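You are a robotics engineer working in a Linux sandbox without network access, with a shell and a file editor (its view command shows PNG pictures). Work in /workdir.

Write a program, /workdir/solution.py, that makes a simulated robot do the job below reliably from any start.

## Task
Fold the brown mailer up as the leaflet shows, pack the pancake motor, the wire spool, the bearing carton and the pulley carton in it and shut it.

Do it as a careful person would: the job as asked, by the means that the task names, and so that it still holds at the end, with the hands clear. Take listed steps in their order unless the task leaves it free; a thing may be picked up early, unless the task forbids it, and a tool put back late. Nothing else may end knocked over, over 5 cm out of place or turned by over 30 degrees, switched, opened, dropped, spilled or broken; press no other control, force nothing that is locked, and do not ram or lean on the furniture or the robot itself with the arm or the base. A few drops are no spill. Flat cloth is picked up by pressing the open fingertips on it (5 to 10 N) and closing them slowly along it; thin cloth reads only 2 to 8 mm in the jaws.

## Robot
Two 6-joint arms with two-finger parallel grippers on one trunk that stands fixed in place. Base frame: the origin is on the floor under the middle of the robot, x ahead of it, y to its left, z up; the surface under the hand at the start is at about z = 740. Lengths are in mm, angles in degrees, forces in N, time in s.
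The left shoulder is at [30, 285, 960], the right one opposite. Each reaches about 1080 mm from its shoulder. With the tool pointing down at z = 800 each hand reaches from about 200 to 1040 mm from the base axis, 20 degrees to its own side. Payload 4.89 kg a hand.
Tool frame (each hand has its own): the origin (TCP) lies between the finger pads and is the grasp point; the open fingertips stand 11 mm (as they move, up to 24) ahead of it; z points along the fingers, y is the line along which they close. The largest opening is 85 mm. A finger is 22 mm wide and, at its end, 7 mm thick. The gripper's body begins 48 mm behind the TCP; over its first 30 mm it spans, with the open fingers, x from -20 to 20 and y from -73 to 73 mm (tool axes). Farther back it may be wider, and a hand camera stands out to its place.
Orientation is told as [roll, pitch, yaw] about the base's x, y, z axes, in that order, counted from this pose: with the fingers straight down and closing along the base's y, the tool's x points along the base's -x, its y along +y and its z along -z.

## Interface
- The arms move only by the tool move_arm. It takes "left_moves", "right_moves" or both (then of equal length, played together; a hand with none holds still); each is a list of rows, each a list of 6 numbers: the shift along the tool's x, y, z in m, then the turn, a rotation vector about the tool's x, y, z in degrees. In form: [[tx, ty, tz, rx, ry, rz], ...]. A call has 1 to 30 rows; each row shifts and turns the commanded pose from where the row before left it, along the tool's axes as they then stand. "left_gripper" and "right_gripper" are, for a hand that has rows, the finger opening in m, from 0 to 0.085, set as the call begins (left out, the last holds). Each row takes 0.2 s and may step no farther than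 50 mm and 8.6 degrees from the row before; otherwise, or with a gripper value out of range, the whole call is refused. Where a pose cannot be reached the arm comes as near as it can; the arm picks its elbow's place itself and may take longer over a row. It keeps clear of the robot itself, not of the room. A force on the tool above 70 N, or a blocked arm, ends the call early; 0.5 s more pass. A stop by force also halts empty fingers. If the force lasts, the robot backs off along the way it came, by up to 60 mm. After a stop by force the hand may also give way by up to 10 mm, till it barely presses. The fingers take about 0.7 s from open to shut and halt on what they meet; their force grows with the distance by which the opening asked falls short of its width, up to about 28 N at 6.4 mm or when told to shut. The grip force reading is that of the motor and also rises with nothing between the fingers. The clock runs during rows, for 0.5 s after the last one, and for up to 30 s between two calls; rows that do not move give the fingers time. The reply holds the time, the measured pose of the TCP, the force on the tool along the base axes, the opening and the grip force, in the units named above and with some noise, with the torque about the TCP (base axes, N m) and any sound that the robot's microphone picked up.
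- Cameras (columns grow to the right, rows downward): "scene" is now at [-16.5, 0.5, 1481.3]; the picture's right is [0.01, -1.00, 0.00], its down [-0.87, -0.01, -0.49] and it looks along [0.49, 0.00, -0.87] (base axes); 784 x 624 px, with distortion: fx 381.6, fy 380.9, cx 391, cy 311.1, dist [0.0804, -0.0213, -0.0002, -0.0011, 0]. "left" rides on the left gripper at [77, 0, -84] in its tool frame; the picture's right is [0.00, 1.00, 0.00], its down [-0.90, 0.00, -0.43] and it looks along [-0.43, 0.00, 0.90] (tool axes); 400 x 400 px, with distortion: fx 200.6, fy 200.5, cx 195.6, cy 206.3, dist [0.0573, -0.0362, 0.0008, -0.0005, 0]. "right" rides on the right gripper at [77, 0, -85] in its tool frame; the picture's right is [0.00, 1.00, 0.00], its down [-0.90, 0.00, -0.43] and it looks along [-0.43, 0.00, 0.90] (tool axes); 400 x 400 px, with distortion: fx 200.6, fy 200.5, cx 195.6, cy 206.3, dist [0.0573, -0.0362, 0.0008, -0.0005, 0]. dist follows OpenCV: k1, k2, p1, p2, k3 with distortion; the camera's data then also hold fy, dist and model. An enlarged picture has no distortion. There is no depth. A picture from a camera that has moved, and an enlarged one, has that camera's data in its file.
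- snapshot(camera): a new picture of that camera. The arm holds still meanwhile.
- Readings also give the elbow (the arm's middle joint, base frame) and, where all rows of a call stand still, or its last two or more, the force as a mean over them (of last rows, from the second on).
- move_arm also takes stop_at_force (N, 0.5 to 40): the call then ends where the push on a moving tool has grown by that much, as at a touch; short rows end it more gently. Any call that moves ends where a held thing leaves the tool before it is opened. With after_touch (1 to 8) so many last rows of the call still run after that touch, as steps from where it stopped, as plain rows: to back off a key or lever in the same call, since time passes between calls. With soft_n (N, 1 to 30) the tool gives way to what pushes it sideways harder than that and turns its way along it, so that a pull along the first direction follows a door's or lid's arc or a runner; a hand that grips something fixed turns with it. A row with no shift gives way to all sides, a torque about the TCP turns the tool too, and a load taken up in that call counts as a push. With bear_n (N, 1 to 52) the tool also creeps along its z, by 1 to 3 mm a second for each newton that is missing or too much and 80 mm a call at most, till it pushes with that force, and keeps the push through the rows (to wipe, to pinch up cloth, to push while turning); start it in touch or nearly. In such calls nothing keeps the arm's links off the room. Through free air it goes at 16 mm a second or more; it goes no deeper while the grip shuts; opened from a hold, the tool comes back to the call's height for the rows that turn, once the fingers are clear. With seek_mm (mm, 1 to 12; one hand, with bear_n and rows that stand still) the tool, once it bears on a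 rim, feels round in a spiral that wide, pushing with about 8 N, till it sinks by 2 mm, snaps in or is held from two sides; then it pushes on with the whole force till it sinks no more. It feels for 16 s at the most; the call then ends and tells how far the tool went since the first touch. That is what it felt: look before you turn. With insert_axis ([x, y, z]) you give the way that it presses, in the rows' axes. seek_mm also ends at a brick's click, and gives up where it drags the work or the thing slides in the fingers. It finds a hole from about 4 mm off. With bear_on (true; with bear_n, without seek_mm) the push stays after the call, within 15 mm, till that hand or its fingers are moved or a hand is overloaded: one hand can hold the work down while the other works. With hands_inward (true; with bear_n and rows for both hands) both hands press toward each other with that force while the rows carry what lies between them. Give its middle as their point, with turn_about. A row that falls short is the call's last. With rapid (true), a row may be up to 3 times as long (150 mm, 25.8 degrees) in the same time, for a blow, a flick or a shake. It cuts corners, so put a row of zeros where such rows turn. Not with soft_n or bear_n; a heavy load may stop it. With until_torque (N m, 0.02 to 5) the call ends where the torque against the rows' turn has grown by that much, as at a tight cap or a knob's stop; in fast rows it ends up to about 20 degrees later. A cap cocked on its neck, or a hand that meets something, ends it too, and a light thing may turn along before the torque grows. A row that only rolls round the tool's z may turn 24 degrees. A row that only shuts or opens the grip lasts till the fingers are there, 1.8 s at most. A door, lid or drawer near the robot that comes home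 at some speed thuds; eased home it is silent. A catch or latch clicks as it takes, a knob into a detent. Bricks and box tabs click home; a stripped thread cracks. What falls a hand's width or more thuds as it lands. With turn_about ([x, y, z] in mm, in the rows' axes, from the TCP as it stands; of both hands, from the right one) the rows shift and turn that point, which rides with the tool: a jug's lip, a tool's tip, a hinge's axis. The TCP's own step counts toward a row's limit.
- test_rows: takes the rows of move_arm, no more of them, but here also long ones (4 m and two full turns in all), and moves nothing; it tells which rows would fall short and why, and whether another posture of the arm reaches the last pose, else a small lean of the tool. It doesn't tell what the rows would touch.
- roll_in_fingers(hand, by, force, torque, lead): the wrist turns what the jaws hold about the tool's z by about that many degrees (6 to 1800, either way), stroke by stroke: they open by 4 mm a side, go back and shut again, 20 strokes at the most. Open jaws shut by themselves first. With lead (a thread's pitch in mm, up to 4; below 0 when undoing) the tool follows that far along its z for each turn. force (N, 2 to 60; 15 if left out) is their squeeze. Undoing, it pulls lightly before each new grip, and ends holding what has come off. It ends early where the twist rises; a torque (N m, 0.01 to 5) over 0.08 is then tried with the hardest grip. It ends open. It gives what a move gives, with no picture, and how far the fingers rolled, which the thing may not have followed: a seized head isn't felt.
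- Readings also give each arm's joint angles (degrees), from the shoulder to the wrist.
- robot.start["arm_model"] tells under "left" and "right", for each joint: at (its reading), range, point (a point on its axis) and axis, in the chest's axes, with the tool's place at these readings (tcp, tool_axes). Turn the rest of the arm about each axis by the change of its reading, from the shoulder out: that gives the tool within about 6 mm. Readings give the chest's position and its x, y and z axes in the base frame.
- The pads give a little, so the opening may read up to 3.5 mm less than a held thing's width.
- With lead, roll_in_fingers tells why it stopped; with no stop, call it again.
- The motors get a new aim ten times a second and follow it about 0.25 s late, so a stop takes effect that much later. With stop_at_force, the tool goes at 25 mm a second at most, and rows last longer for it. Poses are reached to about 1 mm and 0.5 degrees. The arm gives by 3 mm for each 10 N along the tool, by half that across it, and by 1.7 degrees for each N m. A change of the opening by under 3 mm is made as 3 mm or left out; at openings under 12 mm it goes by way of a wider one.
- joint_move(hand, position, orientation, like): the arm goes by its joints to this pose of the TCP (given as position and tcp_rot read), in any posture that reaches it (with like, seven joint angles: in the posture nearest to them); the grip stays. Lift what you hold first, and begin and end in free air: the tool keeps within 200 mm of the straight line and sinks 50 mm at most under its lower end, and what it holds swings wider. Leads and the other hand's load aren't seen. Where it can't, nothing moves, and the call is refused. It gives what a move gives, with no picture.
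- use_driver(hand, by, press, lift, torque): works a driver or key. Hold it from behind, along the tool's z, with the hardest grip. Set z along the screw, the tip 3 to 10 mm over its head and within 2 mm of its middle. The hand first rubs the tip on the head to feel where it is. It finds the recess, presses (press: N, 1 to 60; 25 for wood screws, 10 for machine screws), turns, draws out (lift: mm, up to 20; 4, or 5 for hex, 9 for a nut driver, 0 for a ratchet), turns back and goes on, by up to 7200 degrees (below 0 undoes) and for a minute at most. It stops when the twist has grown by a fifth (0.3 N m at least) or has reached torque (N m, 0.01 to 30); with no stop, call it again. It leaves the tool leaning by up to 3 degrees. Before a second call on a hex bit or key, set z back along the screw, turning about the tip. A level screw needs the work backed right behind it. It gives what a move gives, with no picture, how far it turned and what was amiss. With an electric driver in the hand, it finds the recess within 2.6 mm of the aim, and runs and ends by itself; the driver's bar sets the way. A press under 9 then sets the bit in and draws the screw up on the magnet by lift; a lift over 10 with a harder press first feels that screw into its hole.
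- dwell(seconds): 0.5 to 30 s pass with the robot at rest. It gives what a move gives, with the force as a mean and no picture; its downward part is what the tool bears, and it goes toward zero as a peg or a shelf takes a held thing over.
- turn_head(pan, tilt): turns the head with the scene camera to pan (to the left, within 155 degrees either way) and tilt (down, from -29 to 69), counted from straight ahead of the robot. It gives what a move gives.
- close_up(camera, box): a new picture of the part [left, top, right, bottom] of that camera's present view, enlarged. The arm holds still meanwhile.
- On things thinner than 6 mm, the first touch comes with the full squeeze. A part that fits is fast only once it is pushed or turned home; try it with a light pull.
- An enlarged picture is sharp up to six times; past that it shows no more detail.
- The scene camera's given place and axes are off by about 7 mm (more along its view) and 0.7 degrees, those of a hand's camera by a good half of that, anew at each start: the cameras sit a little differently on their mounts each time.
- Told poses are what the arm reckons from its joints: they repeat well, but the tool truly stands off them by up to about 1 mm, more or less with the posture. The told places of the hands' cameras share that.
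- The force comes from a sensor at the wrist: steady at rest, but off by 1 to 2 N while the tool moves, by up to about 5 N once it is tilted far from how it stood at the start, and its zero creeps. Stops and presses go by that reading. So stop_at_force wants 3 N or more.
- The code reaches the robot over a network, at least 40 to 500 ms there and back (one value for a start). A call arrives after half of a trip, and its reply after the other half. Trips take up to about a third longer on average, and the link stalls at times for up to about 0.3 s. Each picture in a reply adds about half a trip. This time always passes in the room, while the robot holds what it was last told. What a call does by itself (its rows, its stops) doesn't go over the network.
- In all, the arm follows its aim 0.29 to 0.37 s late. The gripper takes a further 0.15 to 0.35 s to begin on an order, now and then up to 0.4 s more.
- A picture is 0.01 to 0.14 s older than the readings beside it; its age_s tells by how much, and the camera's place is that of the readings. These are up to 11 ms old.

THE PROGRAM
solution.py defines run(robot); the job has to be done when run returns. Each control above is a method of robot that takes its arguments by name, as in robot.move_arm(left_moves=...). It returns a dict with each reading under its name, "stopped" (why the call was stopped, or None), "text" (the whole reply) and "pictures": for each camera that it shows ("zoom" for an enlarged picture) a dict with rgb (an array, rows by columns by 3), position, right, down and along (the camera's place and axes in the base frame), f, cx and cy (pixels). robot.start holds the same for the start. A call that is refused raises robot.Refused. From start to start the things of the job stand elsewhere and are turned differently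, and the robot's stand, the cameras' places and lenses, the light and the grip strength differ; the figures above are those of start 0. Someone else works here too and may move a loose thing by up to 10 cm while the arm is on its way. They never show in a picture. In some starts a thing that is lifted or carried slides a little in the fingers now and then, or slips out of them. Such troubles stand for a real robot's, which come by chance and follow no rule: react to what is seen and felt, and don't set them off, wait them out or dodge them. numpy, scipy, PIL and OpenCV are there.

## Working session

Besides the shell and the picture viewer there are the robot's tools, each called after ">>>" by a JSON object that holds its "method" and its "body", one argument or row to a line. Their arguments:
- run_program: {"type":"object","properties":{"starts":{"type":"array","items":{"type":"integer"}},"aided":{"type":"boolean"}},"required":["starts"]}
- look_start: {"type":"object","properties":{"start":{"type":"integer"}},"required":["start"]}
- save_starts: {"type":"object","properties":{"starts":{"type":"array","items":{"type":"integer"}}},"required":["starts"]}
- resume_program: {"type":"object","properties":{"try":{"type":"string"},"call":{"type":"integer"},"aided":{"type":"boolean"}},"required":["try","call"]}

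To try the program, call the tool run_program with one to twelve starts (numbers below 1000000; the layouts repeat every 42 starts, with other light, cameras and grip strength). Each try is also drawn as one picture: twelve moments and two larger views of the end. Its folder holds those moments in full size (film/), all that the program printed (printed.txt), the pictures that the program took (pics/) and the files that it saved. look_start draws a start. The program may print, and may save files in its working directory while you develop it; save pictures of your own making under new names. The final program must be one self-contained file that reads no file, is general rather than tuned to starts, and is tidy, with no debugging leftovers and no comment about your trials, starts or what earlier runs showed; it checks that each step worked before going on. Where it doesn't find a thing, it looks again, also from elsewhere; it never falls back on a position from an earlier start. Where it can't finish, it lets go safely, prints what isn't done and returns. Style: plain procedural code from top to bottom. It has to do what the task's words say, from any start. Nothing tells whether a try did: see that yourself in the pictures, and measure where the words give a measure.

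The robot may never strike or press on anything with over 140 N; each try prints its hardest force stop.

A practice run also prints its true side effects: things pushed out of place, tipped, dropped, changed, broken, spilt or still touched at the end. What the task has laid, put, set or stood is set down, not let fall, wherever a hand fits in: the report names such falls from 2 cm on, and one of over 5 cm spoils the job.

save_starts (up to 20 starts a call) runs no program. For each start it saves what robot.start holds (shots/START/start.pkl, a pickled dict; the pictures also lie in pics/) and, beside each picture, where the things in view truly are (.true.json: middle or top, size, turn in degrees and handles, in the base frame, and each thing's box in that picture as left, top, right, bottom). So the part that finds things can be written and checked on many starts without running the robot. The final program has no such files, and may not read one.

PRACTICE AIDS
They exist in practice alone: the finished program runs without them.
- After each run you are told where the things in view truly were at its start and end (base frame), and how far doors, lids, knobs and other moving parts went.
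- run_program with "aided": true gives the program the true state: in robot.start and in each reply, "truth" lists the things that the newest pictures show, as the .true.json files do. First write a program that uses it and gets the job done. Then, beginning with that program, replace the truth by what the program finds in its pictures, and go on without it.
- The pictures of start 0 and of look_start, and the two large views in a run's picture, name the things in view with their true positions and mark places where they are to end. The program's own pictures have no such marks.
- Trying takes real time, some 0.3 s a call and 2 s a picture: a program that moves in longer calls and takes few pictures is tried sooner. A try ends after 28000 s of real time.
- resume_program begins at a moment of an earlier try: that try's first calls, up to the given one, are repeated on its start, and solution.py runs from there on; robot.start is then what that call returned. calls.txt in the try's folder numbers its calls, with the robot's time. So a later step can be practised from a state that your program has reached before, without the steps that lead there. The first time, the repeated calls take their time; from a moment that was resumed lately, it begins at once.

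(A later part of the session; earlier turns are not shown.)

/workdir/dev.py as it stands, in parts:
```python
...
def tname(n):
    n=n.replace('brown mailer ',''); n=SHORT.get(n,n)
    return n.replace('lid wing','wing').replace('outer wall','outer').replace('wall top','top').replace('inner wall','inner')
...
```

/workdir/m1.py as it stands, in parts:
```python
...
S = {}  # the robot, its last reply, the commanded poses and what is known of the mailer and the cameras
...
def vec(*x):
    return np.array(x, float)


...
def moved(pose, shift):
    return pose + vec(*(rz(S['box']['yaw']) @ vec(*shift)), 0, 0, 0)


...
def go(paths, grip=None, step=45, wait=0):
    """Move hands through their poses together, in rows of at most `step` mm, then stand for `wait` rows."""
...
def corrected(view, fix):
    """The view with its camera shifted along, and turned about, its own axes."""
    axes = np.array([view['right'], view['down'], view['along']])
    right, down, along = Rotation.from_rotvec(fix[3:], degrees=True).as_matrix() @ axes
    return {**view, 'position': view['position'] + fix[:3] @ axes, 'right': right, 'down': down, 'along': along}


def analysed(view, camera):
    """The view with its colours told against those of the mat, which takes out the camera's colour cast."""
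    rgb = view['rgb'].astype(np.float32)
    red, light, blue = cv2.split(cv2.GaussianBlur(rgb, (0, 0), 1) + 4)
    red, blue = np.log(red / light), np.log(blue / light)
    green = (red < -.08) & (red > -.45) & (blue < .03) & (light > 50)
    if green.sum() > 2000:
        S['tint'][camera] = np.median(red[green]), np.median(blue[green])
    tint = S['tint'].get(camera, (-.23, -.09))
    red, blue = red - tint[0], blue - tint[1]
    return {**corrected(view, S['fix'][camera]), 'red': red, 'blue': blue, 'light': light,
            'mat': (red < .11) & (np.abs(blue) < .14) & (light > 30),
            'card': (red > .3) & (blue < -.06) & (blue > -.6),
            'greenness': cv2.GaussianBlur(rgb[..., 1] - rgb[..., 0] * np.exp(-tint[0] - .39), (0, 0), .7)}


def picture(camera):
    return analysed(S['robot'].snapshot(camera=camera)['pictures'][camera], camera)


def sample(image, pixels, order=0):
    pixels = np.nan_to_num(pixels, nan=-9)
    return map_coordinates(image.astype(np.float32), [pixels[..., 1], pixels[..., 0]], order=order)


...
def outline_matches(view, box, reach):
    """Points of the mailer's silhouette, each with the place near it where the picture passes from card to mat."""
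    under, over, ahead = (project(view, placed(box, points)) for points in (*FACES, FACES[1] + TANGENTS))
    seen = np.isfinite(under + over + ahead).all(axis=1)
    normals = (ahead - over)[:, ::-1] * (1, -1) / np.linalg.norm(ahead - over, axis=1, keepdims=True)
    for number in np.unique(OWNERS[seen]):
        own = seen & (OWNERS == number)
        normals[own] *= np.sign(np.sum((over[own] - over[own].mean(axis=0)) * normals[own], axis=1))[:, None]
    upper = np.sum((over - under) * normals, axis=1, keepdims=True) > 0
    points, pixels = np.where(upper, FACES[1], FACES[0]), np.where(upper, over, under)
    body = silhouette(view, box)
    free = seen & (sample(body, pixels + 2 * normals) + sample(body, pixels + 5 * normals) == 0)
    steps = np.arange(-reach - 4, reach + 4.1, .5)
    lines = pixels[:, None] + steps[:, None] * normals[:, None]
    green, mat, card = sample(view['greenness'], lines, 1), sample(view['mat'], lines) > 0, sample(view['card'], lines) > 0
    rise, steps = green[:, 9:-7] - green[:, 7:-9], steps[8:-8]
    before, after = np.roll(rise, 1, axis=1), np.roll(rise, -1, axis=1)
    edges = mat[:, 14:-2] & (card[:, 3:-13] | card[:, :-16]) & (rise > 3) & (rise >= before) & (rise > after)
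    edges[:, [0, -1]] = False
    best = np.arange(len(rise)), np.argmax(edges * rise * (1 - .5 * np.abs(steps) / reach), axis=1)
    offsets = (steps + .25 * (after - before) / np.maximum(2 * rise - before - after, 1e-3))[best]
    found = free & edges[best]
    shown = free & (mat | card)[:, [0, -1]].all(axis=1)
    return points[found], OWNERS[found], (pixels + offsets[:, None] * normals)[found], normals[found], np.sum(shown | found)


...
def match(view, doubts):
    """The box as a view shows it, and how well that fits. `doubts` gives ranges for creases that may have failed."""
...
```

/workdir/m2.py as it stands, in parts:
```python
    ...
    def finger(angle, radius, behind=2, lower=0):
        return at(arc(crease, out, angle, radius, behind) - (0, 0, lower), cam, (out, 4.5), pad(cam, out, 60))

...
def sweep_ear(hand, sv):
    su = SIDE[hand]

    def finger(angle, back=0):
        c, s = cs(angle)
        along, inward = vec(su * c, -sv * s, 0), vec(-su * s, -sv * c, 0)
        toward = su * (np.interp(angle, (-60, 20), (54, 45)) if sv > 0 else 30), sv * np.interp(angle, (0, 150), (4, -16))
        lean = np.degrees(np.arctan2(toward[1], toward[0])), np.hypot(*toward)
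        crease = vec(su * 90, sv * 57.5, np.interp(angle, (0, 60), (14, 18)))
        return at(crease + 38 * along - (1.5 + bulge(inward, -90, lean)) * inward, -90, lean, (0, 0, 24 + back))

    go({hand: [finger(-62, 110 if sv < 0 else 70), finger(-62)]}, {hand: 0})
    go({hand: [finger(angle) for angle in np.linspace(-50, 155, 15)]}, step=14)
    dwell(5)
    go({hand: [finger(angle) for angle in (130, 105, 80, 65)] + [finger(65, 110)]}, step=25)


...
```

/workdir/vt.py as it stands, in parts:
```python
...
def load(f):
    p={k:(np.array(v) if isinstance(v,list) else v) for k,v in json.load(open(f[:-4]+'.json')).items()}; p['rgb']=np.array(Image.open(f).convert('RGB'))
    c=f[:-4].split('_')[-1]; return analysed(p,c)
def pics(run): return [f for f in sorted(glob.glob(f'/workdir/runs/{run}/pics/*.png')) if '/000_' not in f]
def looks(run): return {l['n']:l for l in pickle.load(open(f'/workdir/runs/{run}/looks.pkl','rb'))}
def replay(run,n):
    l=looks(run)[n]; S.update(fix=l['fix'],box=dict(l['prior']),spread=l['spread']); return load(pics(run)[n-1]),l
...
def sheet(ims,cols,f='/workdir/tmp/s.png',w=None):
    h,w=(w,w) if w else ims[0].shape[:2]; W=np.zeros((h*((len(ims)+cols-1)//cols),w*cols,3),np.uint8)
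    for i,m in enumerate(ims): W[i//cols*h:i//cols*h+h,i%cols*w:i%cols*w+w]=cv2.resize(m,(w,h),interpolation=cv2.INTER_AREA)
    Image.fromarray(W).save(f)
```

```bash
cd /workdir && cp m1.py tmp/m1_031.py && cp m2.py tmp/m2_031.py && python3 - <<'E'
s=open('m2.py').read()
s=s.replace("""    go({hand: [finger(-62, 110 if sv < 0 else 70), finger(-62)]}, {hand: 0})
""","""    go({hand: [moved(finger(-62, back), (0, sv * 24, 0)) for back in (110 if sv < 0 else 70, 0)] + [finger(-62)]}, {hand: 0})
""")
open('m2.py','w').write(s)
E
cat runs/031_start8/log.txt; cat runs/031_start12/log.txt | tail -30; ls runs/031_start8 runs/031_start8/pics
```

```text
== find 0
  fix [ 2.   6.5 -0.2 -0.1  0.2  0.3] [ 0.9  4.7 -2.9 -0.3  0.2 -0. ]
== front 25
  look#8 q0.98 d[-0.4  1.3 -0.1] err[-0.7  0.4 -0.3]
  look#9 q0.96 d[ 0.3 -1.   0. ] err[-0.4 -0.6 -0.3]
  look#10 q0.85 d[ 0.6 -0.5  0.7] err[ 0.2 -0.1  0.4] front=93/94 LFE=-42/-43 RFE=-44/-43
== near 70
  look#11 q0.82 d[ 0.   0.3 -0. ] err[0.2 0.1 0.4] front=93/94 LFE=-42/-43 RFE=-42/-43
  look#12 q0.96 d[ 0.7  0.1 -0.1] err[-0.3  0.1 -0.1] front=90/90 LFE=-44/-43 RFE=-43/-43
== raise 81
  look#13 q0.98 d[ 0.6 -0.1 -0. ] err[ 0.3  0.  -0.1] front=88/90 LFE=-44 RFE=-43
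  look#14 q1.00 d[0.3 1.8 0.1] err[-0.4  0.9  0. ] front=88/90 LFE=-44 RFE=-43
== back 132
  look#15 q0.93 d[-0.   0.1  1. ] err[-1.4 -0.1  0.1] front=90/90 back=92/92 lid=-23/-21 tuck=5/4 LFE=-41 LBE=-32 RFE=-44/-43 RBE=-38/-37
== far 161
  look#16 q0.95 d[ 0.2 -0.1 -0. ] err[-1.2 -0.2  0. ] front=90/90 back=92/92 lid=-25/-21 tuck=5/4 LFE=-42/-43 LBE=-32 RFE=-43/-43 RBE=-38/-37
  look#17 q0.97 d[ 1.5  0.1 -0. ] err[-0.5 -0.9 -0. ] front=90/90 back=90/90 lid=-28/-21 tuck=5/4 LFE=-43/-43 LBE=-32 RFE=-43/-43 RBE=-38/-37
== earsL 172
  look#18 q0.97 d[0.  0.7 0. ] err[-0.5 -0.1 -0. ] front=90/90 back=90/90 lid=-22/-21 tuck=5/4 LFE=-43 LBE=-30/-37 RFE=-43/-43 RBE=-37/-37
  look#19 q0.75 d[0.5 2.6 0.4] err[-1.   1.5  0.4] front=91/86 back=86/85 lid=-22/-21 tuck=5 LFE=88 LBE=88 RFE=-43/-43 RBE=-37/-37
== swap 211
== earsR 214
  look#20 q0.93 d[-0.7 -0.8 -0.4] err[-0.7  0.6 -0. ] front=87/86 back=85/85 lid=-20/-21 tuck=5/4 RFE=-42 RBE=-38/-37
  look#21 q0.84 d[ 1.9 -1.  -0.7] err[ 0.2 -0.4  0.2] front=87/87 back=83/82 lid=-21/-21 tuck=5 RFE=88 RBE=88
== sideR 254
  look#22 q0.69 d[-1.  -0.   0.1] err[-0.8 -0.4  0.3] front=87/87 back=81/82 lid=-20/-21 tuck=5 RO=50 RT=29/29 RI=10/10
== rollR 279
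  !! 298.4 ['heard: click, click']
  look#23 q0.57 d[ 1.9 -0.6  0.8] err[ 1.1 -1.   1.1] front=86/88 back=89/88 lid=-19/-21 tuck=5 RO=90
== change 300
  look#24 q0.88 d[-1.2  1.1 -0.5] err[-0.1  0.1  0.6] front=89 back=88/88 lid=-19/-21 tuck=5/5
== sideL 312
  look#25 q0.69 d[-0.3  3.5 -0.1] err[-1.4  1.5 -0.5] front=89/88 back=88/88 lid=-20 tuck=5 LO=51 LT=31/30 LI=9/11
== rollL 338
  !! 356.4 ['heard: click, click']
  look#26 q0.72 d[0.9 1.1 0.1] err[-1.5  1.7 -0.4] front=91/89 back=89/89 lid=-20/-21 tuck=5 LO=90
== ready 358
== spow 364
  look#29 q0.68 d[-0.3 -0.5 -0.1] err[-0.8  2.1 -0.5] lid=-19/-21 tuck=5/5
== carb 386
  look#34 q0.67 d[-0.  -0.5 -0. ] err[-0.8  1.7 -0.5] lid=-19/-21 tuck=5/5
== motp 406
  look#39 q0.65 d[-0.1  0.2  0. ] err[-0.9  1.9 -0.5] lid=-19/-21 tuck=5/5
== carp 428
  look#44 q0.67 d[0.1 0.  0. ] err[-0.8  1.9 -0.4] lid=-19/-21 tuck=5/5
== wingL 452
  look#47 q0.89 d[ 1.8 -1.8  0.2] err[ 1.   0.1 -0.2] lid=-20/-21 tuck=4/5
  look#48 q0.84 d[-10.7   0.2  -0.1] err[-0.7  1.3 -0.3] lid=-20/-23 tuck=2/8 LW=99/99
== wingR 483
  look#49 q0.96 d[ 0.  -0.7  0.1] err[-0.7  0.6 -0.2] lid=-19/-23 tuck=-2/8
  look#50 q0.87 d[-8.5 -1.3 -0.3] err[ 0.8 -1.7 -0.5] lid=-18/-21 tuck=-2/6 RW=99/102
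== tuck 513
  look#51 q0.54 d[-0.5  0.9 -0.2] err[ 0.3 -0.7 -0.8] lid=-18/-21 tuck=-2/6
  look#52 q0.69 d[-0.4  0.8 -0.2] err[ 0.4 -0.8 -0.7] lid=-18/-21 tuck=3/6
== lid 538
  look#53 q0.93 d[-0.6  3.  -0.5] err[-2.2  1.2 -0.2] lid=40/37 tuck=62/63
== shut 555
  look#54 q0.91 d[-0.3  0.6  0.1] err[-2.5  0.8 -0.1] lid=91/91 tuck=88/88
== end 579
== find 0
  fix [ 3.2  2.1 -9.3  0.3 -0.2  0.1] [-0.9  3.6 -0.6  0.4 -0.2  0.3]
== front 29
  look#8 q0.95 d[-0.2  0.4 -0.2] err[ 1.   0.3 -0. ]
  look#9 q0.95 d[-0.6 -0.   0.2] err[0.4 0.3 0.2]
  look#10 q0.94 d[2.  0.3 0.7] err[ 0.4  0.6 -0. ] front=93/95 LFE=-41/-44 RFE=-43/-44
== near 82
  look#11 q0.89 d[ 0.1 -0.3  0. ] err[ 0.5  0.3 -0. ] front=93/95 LFE=-41/-44 RFE=-43/-44
  look#12 q0.96 d[0.9 0.9 0.4] err[-0.1 -0.1  0.4] front=90/90 LFE=-42/-44 RFE=-45/-44
== raise 96
  look#13 q0.97 d[ 1.5 -0.2 -0.1] err[ 1.4 -0.3  0.3] front=88/90 LFE=-42 RFE=-45
  look#14 q0.99 d[ 0.9  0.3 -0.1] err[ 1.3 -0.1  0.2] front=88/90 LFE=-42 RFE=-45
== back 155
  look#15 q0.94 d[1.5 2.4 0.6] err[-0.3  0.4  0.8] front=90/90 back=92/93 lid=-22/-22 tuck=5/6 LFE=-41 LBE=-32 RFE=-45/-44 RBE=-41/-40
== far 186
  look#16 q0.97 d[ 1.  -0.1 -0.3] err[0.7 0.3 0.5] front=90/90 back=92/93 lid=-23/-22 tuck=5/6 LFE=-43/-44 LBE=-32 RFE=-44/-44 RBE=-41/-40
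  look#17 q0.91 d[1.7 0.1 0. ] err[-0.3  0.1  0. ] front=90/90 back=91/91 lid=-25/-22 tuck=5/6 LFE=-43/-44 LBE=-32 RFE=-44/-44 RBE=-41/-40
== earsL 200
  look#18 q0.95 d[ 0.3  0.3 -0. ] err[0.  0.4 0. ] front=90/90 back=90/91 lid=-22/-22 tuck=5/6 LFE=-43 LBE=-33/-40 RFE=-44/-44 RBE=-39/-40
  look#19 q0.89 d[-0.3  1.4 -0.3] err[-1.3  0.8 -0.3] front=90/87 back=84/83 lid=-22/-22 tuck=5 LFE=88 LBE=88 RFE=-44/-44 RBE=-39/-40
== swap 244
== earsR 246
  look#20 q0.94 d[ 1.  -1.5  0.2] err[ 0.7 -0.6 -0.1] front=87/87 back=82/83 lid=-21/-22 tuck=5/7 RFE=-43 RBE=-40/-40
  look#21 q0.89 d[-3.4  2.2 -3.5] err[-0.7 -0.5  0.4] front=85/84 back=83/83 lid=-21/-23 tuck=5 RFE=-48 RBE=-48
  FAIL an ear did not stay in
== sideR 290
  look#22 q0.68 d[-2.   1.2  0.5] err[-2.7  0.7  0.9] front=87/83 back=79/82 lid=-24/-23 tuck=5 RO=48 RT=31/34 RI=11/10
== rollR 319
  FAIL the inner wall jammed
runs/031_start8:
calls.txt
film
film.png
log.txt
looks.pkl
mark_back.pkl
mark_carb.pkl
mark_carp.pkl
mark_change.pkl
mark_earsL.pkl
mark_earsR.pkl
mark_end.pkl
mark_far.pkl
mark_find.pkl
mark_front.pkl
mark_lid.pkl
mark_motp.pkl
mark_near.pkl
mark_raise.pkl
mark_ready.pkl
mark_rollL.pkl
mark_rollR.pkl
mark_shut.pkl
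mark_sideL.pkl
mark_sideR.pkl
mark_spow.pkl
mark_swap.pkl
mark_tuck.pkl
mark_wingL.pkl
mark_wingR.pkl
moves.txt
pics
printed.txt
solution.py

runs/031_start8/pics:
000_left.json
000_left.png
000_right.json
000_right.png
000_scene.json
000_scene.png
001_scene.json
001_scene.png
004_left.json
004_left.png
006_left.json
006_left.png
009_left.json
009_left.png
014_right.json
014_right.png
016_right.json
016_right.png
019_right.json
019_right.png
024_left.json
024_left.png
030_right.json
030_right.png
053_right.json
053_right.png
055_right.json
055_right.png
064_right.json
064_right.png
066_right.json
066_right.png
074_left.json
074_left.png
113_right.json
113_right.png
115_right.json
115_right.png
124_right.json
124_right.png
127_right.json
127_right.png
144_left.json
144_left.png
149_left.json
149_left.png
164_right.json
164_right.png
177_right.json
177_right.png
189_right.json
189_right.png
193_right.json
193_right.png
210_left.json
210_left.png
222_left.json
222_left.png
227_right.json
227_right.png
229_right.json
229_right.png
233_left.json
233_left.png
235_right.json
235_right.png
240_right.json
240_right.png
244_right.json
244_right.png
246_right.json
246_right.png
250_left.json
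250_left.png
252_right.json
252_right.png
257_right.json
257_right.png
261_right.json
261_right.png
263_right.json
263_right.png
267_left.json
267_left.png
269_right.json
269_right.png
274_right.json
274_right.png
278_right.json
278_right.png
280_right.json
280_right.png
284_left.json
284_left.png
286_right.json
286_right.png
291_right.json
291_right.png
297_right.json
297_right.png
305_left.json
305_left.png
312_left.json
312_left.png
321_right.json
321_right.png
323_right.json
323_right.png
325_right.json
325_right.png
342_left.json
342_left.png
352_left.json
352_left.png
```

```bash
cd /workdir && cat > tmp/e1.py <<'E'
exec(open('/workdir/vt.py').read())
ims=[]
for n in (22,23,25,29,51):
    v,l=replay('031_start8',n)
    warm=v['red']-v['blue']
    ims+=[v['rgb'], np.dstack([v['card']*255,v['mat']*255,(warm>.33)*255]).astype(np.uint8), cv2.applyColorMap(np.clip(warm*300+50,0,255).astype(np.uint8),cv2.COLORMAP_JET)[...,::-1]]
sheet([ims[i*3+j] for j in range(3) for i in range(5)],5,w=360)
E
python3 tmp/e1.py
```

```text
(no output)
```

View /workdir/tmp/s.png

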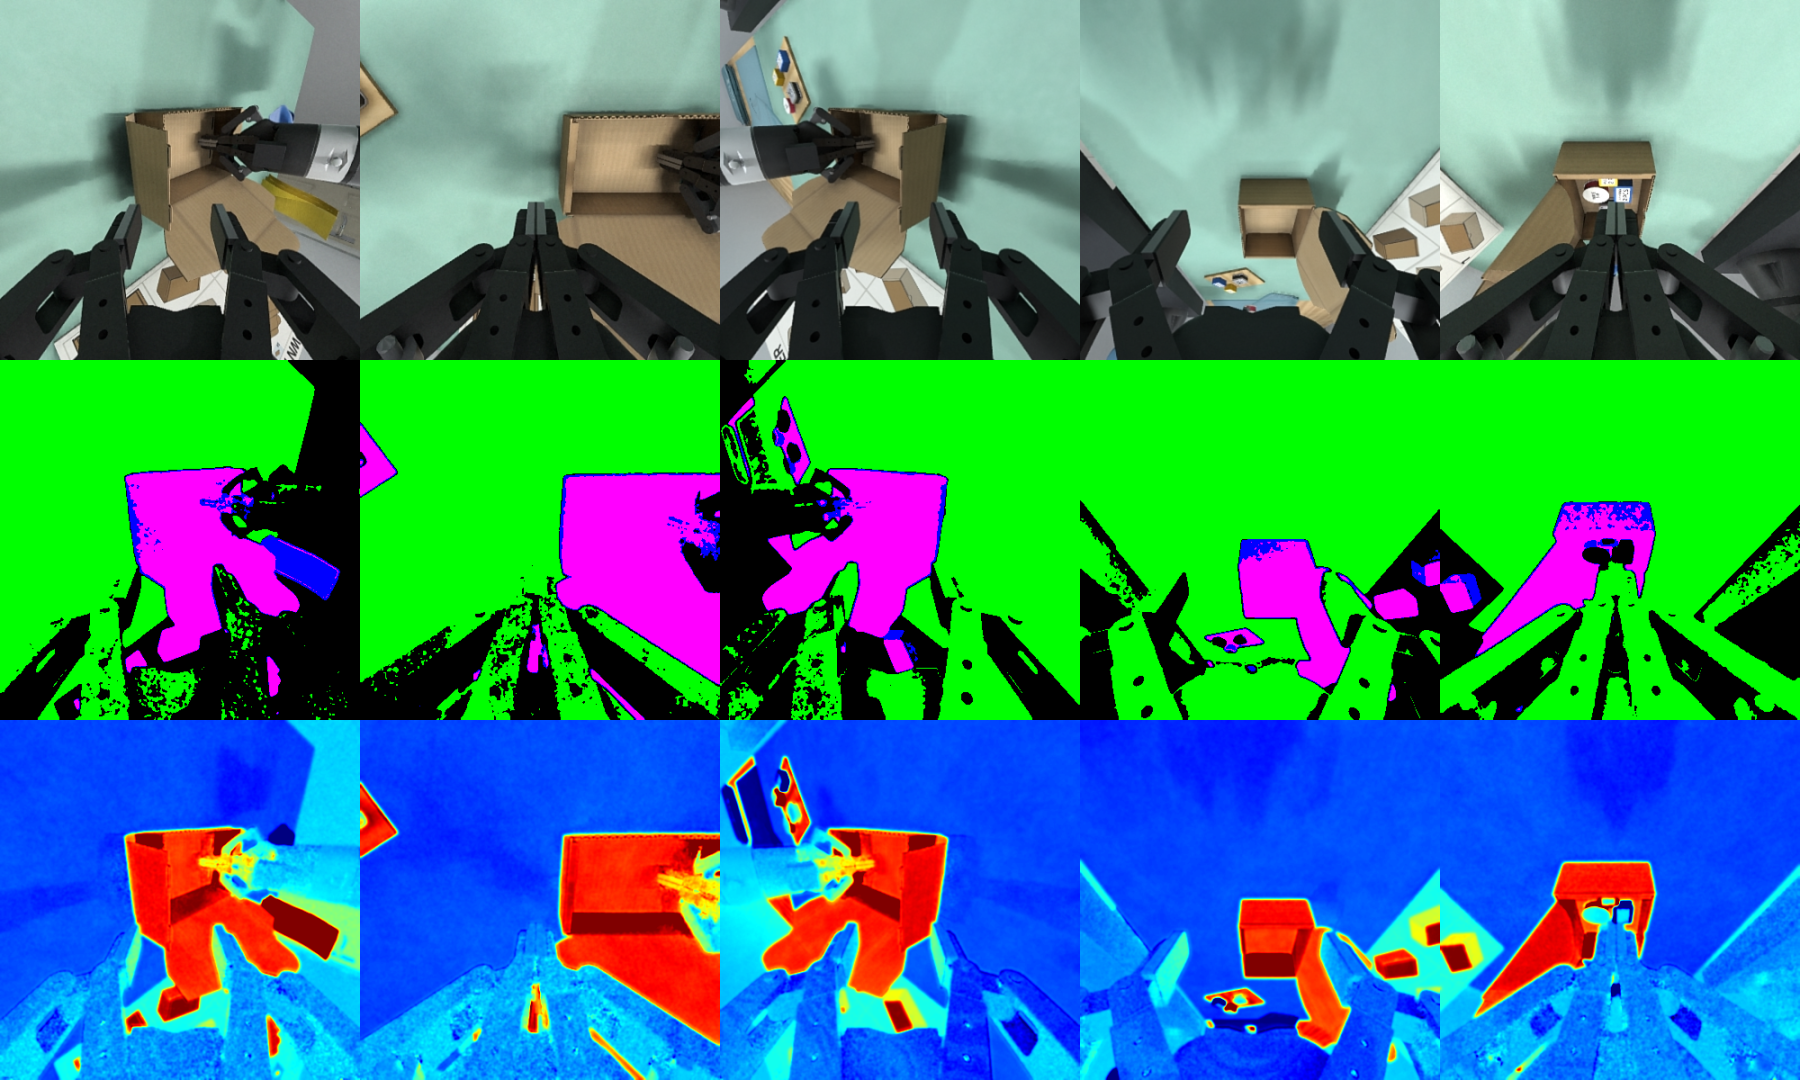

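```bash
cd /workdir && cat > tmp/e2.py <<'E'
exec(open('/workdir/vt.py').read())
old=analysed
def mk(kind,dark):
  def an(view,camera):
    v=old(view,camera); rgb=view['rgb'].astype(np.float32); tint=S['tint'][camera]
    warm=v['red']-v['blue']
    v['card']=(warm>.33)&(warm<1)&(v['red']>.12)
    v['mat']=(v['red']<.11)&(np.abs(v['blue'])<.14)&(warm<.2)&(v['light']>dark)
    b=rgb[...,2]-rgb[...,0]*np.exp(tint[1]-tint[0]-.56); g=rgb[...,1]-rgb[...,0]*np.exp(-tint[0]-.36)
    v['greenness']=cv2.GaussianBlur({'b':b,'g':g,'m':(b+g)/2}[kind],(0,0),.7)
    return v
  return an
for kind,dark in (('old',0),('g',30),('b',30),('m',30),('m',50),('b',50)):
    analysed=old if kind=='old' else mk(kind,dark)
    E=[];Q=[]
    for run in ('031_start8','031_start12'):
        for n in looks(run):
            v,l=replay(run,n); q,box=match(v,l['doubts']); m=l['truth'].get('brown mailer')
            Q.append(q)
            if m: E.append(vec(box['x'],box['y'],box['yaw'])-(*m['centre'][:2],m['yaw']))
    E=np.array(E);Q=np.array(Q)
    print(kind,dark,'rms',np.sqrt((E**2).mean(0)).round(2).tolist(),'max',abs(E).max(0),'q',np.sort(Q)[:8].round(2).tolist(),Q.mean().round(2),flush=True)
E
time python3 tmp/e2.py
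```

```text
old 0 rms [1.0, 0.89, 0.41] max [2.7 2.1 1.1] q [0.54, 0.57, 0.65, 0.67, 0.67, 0.68, 0.68, 0.69] 0.86
g 30 rms [1.05, 0.92, 0.38] max [2.5 2.5 1. ] q [0.66, 0.69, 0.71, 0.72, 0.77, 0.78, 0.78, 0.79] 0.9
b 30 rms [1.09, 0.95, 0.38] max [2.7 2.5 1. ] q [0.69, 0.72, 0.77, 0.78, 0.78, 0.79, 0.79, 0.79] 0.9
m 30 rms [1.12, 0.95, 0.4] max [2.5 2.5 1. ] q [0.69, 0.69, 0.7, 0.72, 0.76, 0.78, 0.78, 0.79] 0.89
m 50 rms [1.13, 0.94, 0.39] max [2.6 2.5 1. ] q [0.77, 0.78, 0.78, 0.82, 0.86, 0.87, 0.88, 0.89] 0.93
b 50 rms [1.09, 0.94, 0.37] max [2.6 2.5 1.1] q [0.76, 0.77, 0.82, 0.83, 0.86, 0.87, 0.88, 0.88] 0.92
real	0m46.310s
user	0m44.502s
sys	0m1.911s
```

```bash
cd /workdir && cat > tmp/e3.py <<'E'
exec(open('/workdir/vt.py').read())
ims=[]
for n in range(20):
    for c in ('right','left'):
        v=load(f'/workdir/shots/{n}/pics/000_{c}.png')
        g=v['mat']&(v['light']>60)
        print(n,c,'matlight',np.percentile(v['light'][g],[2,50,98]).round(),'tint',np.round(S['tint'][c],2).tolist(),'finger',np.percentile(v['light'][300:,:],[10,50,90]).round(), end=' | ')
        if c=='right': ims.append(v['rgb'])
    print()
sheet(ims,5,w=380)
E
python3 tmp/e3.py
```

```text
0 right matlight [113. 164. 180.] tint [-0.25, -0.07000000029802322] finger [ 23.  38. 167.] | 0 left matlight [106. 148. 166.] tint [-0.23999999463558197, -0.07999999821186066] finger [ 24.  51. 173.] | 
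1 right matlight [123. 180. 202.] tint [-0.2199999988079071, -0.05000000074505806] finger [ 28.  40. 166.] | 1 left matlight [127. 171. 201.] tint [-0.23000000417232513, -0.05000000074505806] finger [ 27.  37. 197.] | 
2 right matlight [128. 185. 228.] tint [-0.23000000417232513, -0.09000000357627869] finger [ 28.  45. 182.] | 2 left matlight [122. 184. 210.] tint [-0.27000001072883606, -0.05999999865889549] finger [ 33.  93. 199.] | 
3 right matlight [103. 148. 170.] tint [-0.27000001072883606, -0.07999999821186066] finger [ 22.  32. 134.] | 3 left matlight [123. 170. 185.] tint [-0.27000001072883606, -0.05999999865889549] finger [ 25.  38. 183.] | 
4 right matlight [107. 152. 171.] tint [-0.23000000417232513, -0.10000000149011612] finger [ 23.  33. 144.] | 4 left matlight [112. 155. 172.] tint [-0.2199999988079071, -0.10000000149011612] finger [ 21.  30. 171.] | 
5 right matlight [116. 156. 176.] tint [-0.1899999976158142, -0.10999999940395355] finger [ 23.  37. 155.] | 5 left matlight [109. 143. 155.] tint [-0.1899999976158142, -0.12999999523162842] finger [ 22.  31. 159.] | 
6 right matlight [129. 176. 200.] tint [-0.20000000298023224, -0.11999999731779099] finger [ 21.  31. 148.] | 6 left matlight [120. 170. 186.] tint [-0.2800000011920929, -0.07999999821186066] finger [ 21.  33. 194.] | 
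7 right matlight [107. 170. 179.] tint [-0.20000000298023224, -0.10999999940395355] finger [ 28.  40. 167.] | 7 left matlight [110. 154. 175.] tint [-0.25, -0.07999999821186066] finger [ 25.  34. 168.] | 
8 right matlight [135. 204. 229.] tint [-0.23000000417232513, -0.07999999821186066] finger [ 27.  40. 187.] | 8 left matlight [151. 206. 243.] tint [-0.25, -0.07000000029802322] finger [ 28.  39. 239.] | 
9 right matlight [124. 175. 211.] tint [-0.23999999463558197, -0.07999999821186066] finger [ 30.  44. 169.] | 9 left matlight [119. 163. 176.] tint [-0.23000000417232513, -0.09000000357627869] finger [ 24.  37. 190.] | 
10 right matlight [113. 164. 183.] tint [-0.25999999046325684, -0.03999999910593033] finger [ 26.  50. 159.] | 10 left matlight [117. 180. 221.] tint [-0.20000000298023224, -0.10000000149011612] finger [ 29.  41. 185.] | 
11 right matlight [111. 166. 193.] tint [-0.18000000715255737, -0.11999999731779099] finger [ 23.  37. 159.] | 11 left matlight [115. 162. 181.] tint [-0.15000000596046448, -0.12999999523162842] finger [ 21.  35. 167.] | 
12 right matlight [117. 165. 197.] tint [-0.23000000417232513, -0.09000000357627869] finger [ 27.  42. 166.] | 12 left matlight [136. 189. 224.] tint [-0.23000000417232513, -0.07999999821186066] finger [ 26.  41. 208.] | 
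13 right matlight [100. 134. 148.] tint [-0.20999999344348907, -0.07999999821186066] finger [ 18.  28. 136.] | 13 left matlight [109. 151. 164.] tint [-0.2199999988079071, -0.07999999821186066] finger [ 21.  34. 173.] | 
14 right matlight [109. 153. 170.] tint [-0.25999999046325684, -0.07000000029802322] finger [ 21.  30. 154.] | 14 left matlight [ 93. 152. 166.] tint [-0.25, -0.07999999821186066] finger [ 23.  33. 160.] | 
15 right matlight [114. 158. 172.] tint [-0.17000000178813934, -0.15000000596046448] finger [ 23.  35. 158.] | 15 left matlight [120. 171. 188.] tint [-0.17000000178813934, -0.15000000596046448] finger [ 26.  39. 192.] | 
16 right matlight [112. 174. 198.] tint [-0.23000000417232513, -0.11999999731779099] finger [ 24.  37. 164.] | 16 left matlight [135. 171. 189.] tint [-0.2199999988079071, -0.1599999964237213] finger [ 24.  35. 192.] | 
17 right matlight [105. 150. 176.] tint [-0.2800000011920929, -0.07999999821186066] finger [ 24.  58. 156.] | 17 left matlight [106. 151. 174.] tint [-0.30000001192092896, -0.07000000029802322] finger [ 22.  34. 186.] | 
18 right matlight [135. 177. 195.] tint [-0.25999999046325684, -0.05000000074505806] finger [ 26.  38. 174.] | 18 left matlight [129. 173. 193.] tint [-0.20999999344348907, -0.10000000149011612] finger [ 24.  37. 190.] | 
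19 right matlight [179. 244. 259.] tint [-0.18000000715255737, -0.10000000149011612] finger [ 37.  55. 244.] | 19 left matlight [143. 193. 230.] tint [-0.1599999964237213, -0.12999999523162842] finger [ 32.  55. 231.] | 
```

View /workdir/tmp/s.png

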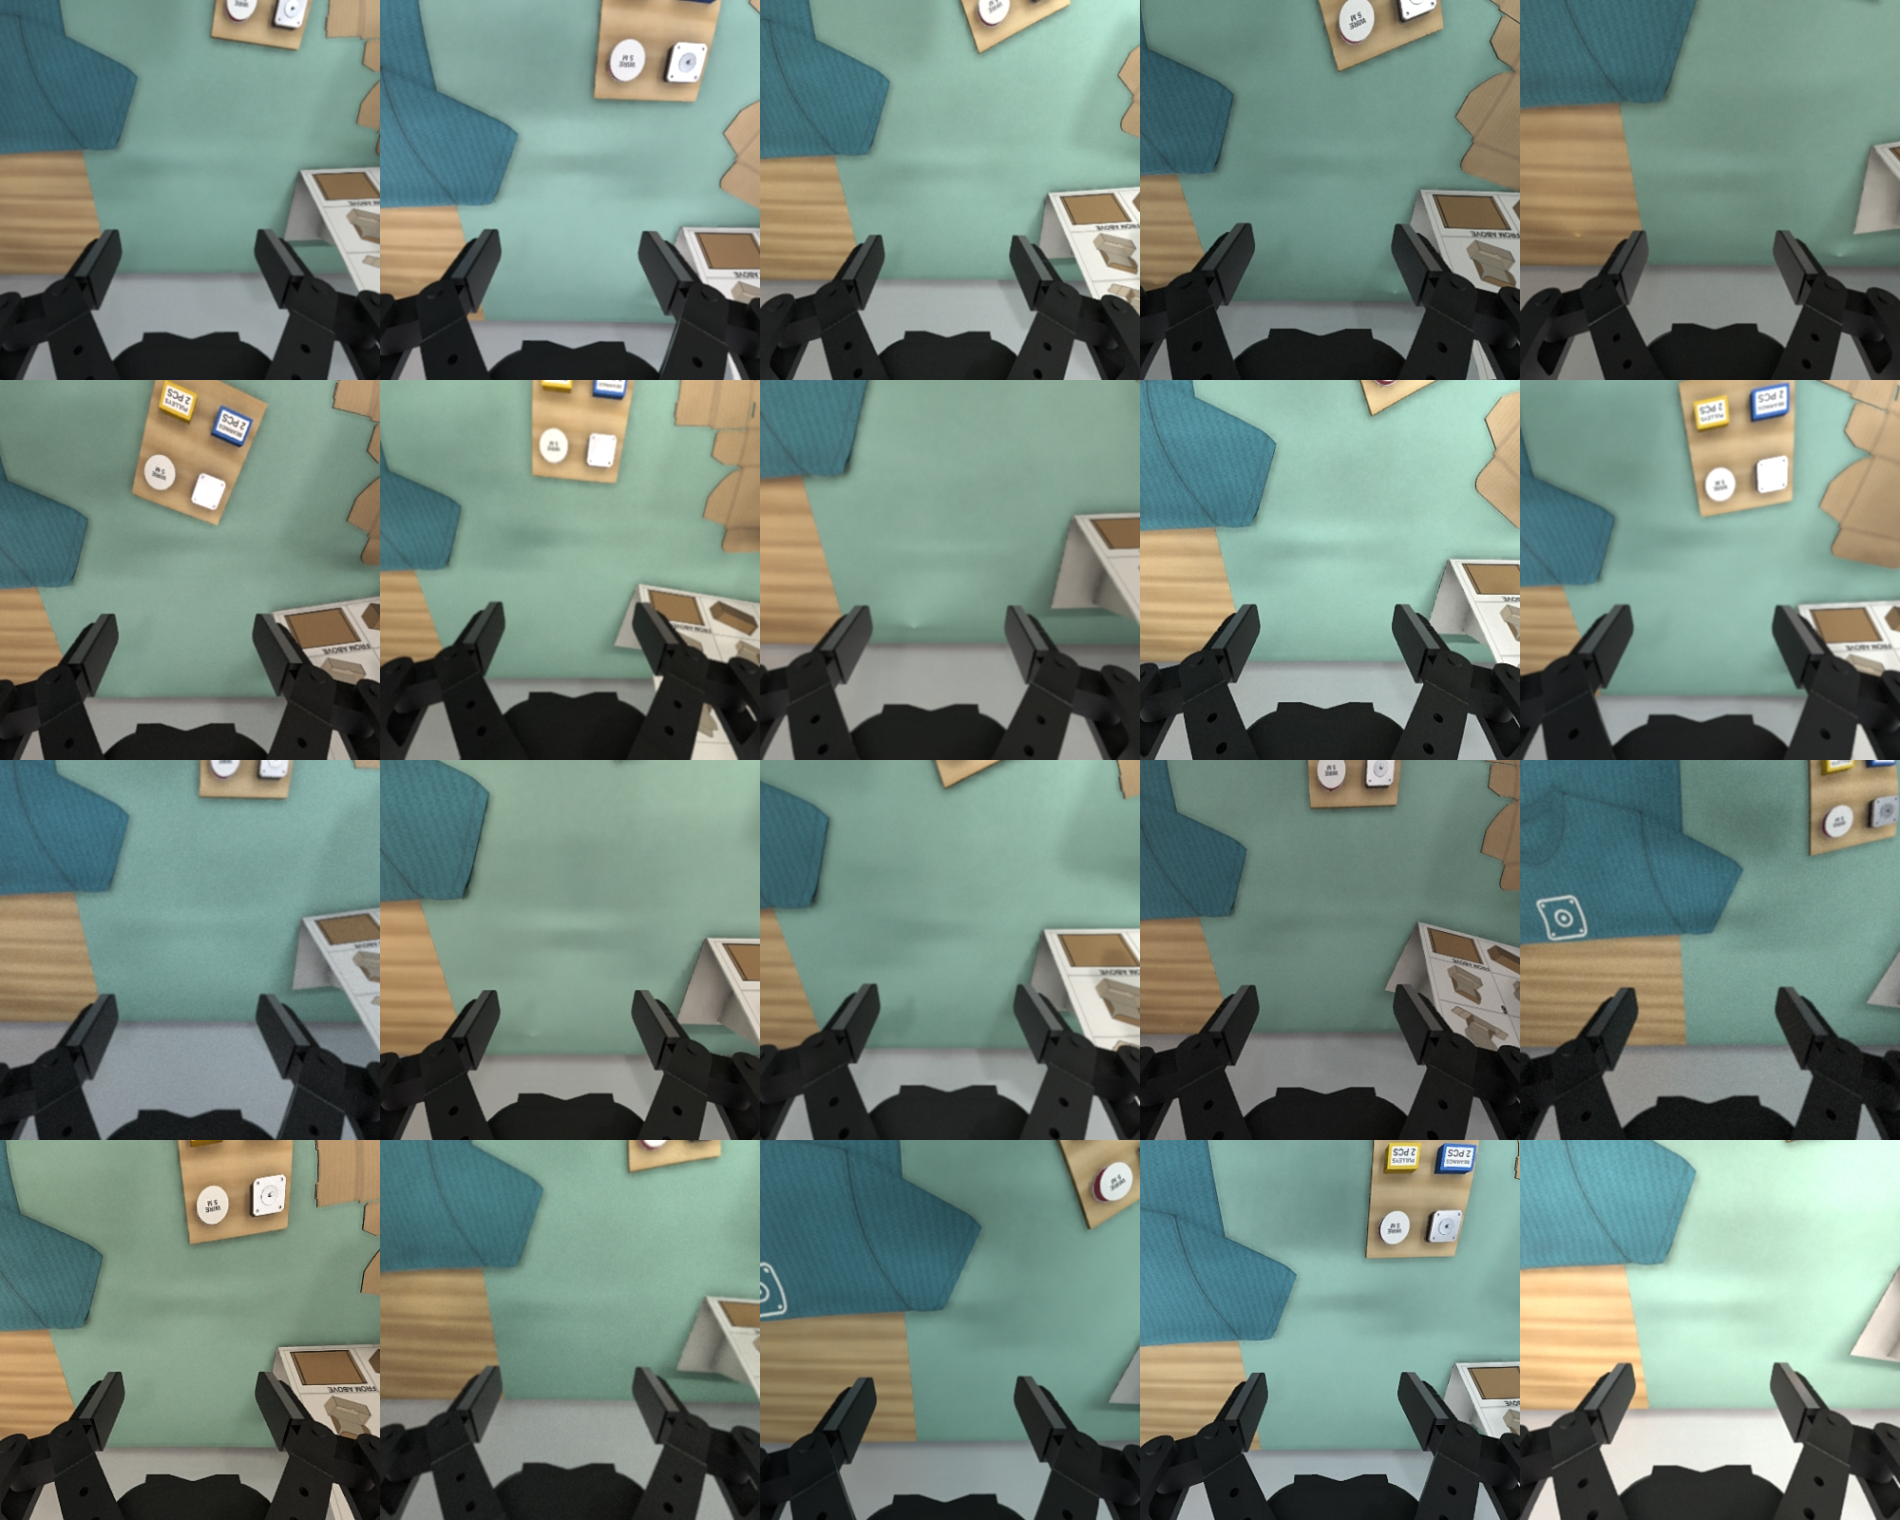

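```bash
cd /workdir && python3 - <<'E'
s=open('m1.py').read()
a=s.index("def analysed(");b=s.index("def picture(")
s=s[:a]+'''def analysed(view, camera):
    """The view with its colours told against those of the mat, which takes out the camera's colour cast."""
    rgb = view['rgb'].astype(np.float32)
    red, light, blue = cv2.split(cv2.GaussianBlur(rgb, (0, 0), 1) + 4)
    red, blue = np.log(red / light), np.log(blue / light)
    green = (red < -.08) & (red > -.45) & (blue < .03) & (light > 70) & (light < 245)
    if green.sum() > 2000:
        S['tint'][camera] = [np.median(channel[green]) for channel in (red, light, blue)]
    mat_red, mat_light, mat_blue = S['tint'].get(camera, (-.23, 165, -.09))
    red, light, blue = red - mat_red, light / mat_light, blue - mat_blue
    return {**corrected(view, S['fix'][camera]), 'red': red, 'blue': blue, 'light': light,
            'mat': (red < .11) & (np.abs(blue) < .14) & (red - blue < .2) & (light > .29),
            'card': (red > .12) & (red - blue > .33) & (red - blue < 1),
            'coolness': cv2.GaussianBlur(rgb[..., 2] - rgb[..., 0] * np.exp(mat_blue - mat_red - .56), (0, 0), .7)}


'''+s[b:]
s=s.replace("""green, mat, card = sample(view['greenness'], lines, 1),""","""cool, mat, card = sample(view['coolness'], lines, 1),""").replace("rise, steps = green[:, 9:-7] - green[:, 7:-9]","rise, steps = cool[:, 9:-7] - cool[:, 7:-9]")
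open('m1.py','w').write(s)
E
sed -i "s/(('old',0),.*)):/(('old',0),):/" tmp/e2.py; python3 tmp/e2.py
cat > tmp/e4.py <<'E'
exec(open('/workdir/vt.py').read())
P=pics('031_start8')
sheet([load(P[n-1])['rgb'] for n in (27,28,29,30,31,32,33,34,35,36,37,38,39,40,41,42,43,44,45,46)],5,w=390)
E
python3 tmp/e4.py
```

```text
old 0 rms [1.15, 0.95, 0.38] max [2.6 2.5 1. ] q [0.71, 0.77, 0.78, 0.79, 0.83, 0.86, 0.87, 0.88] 0.92
```

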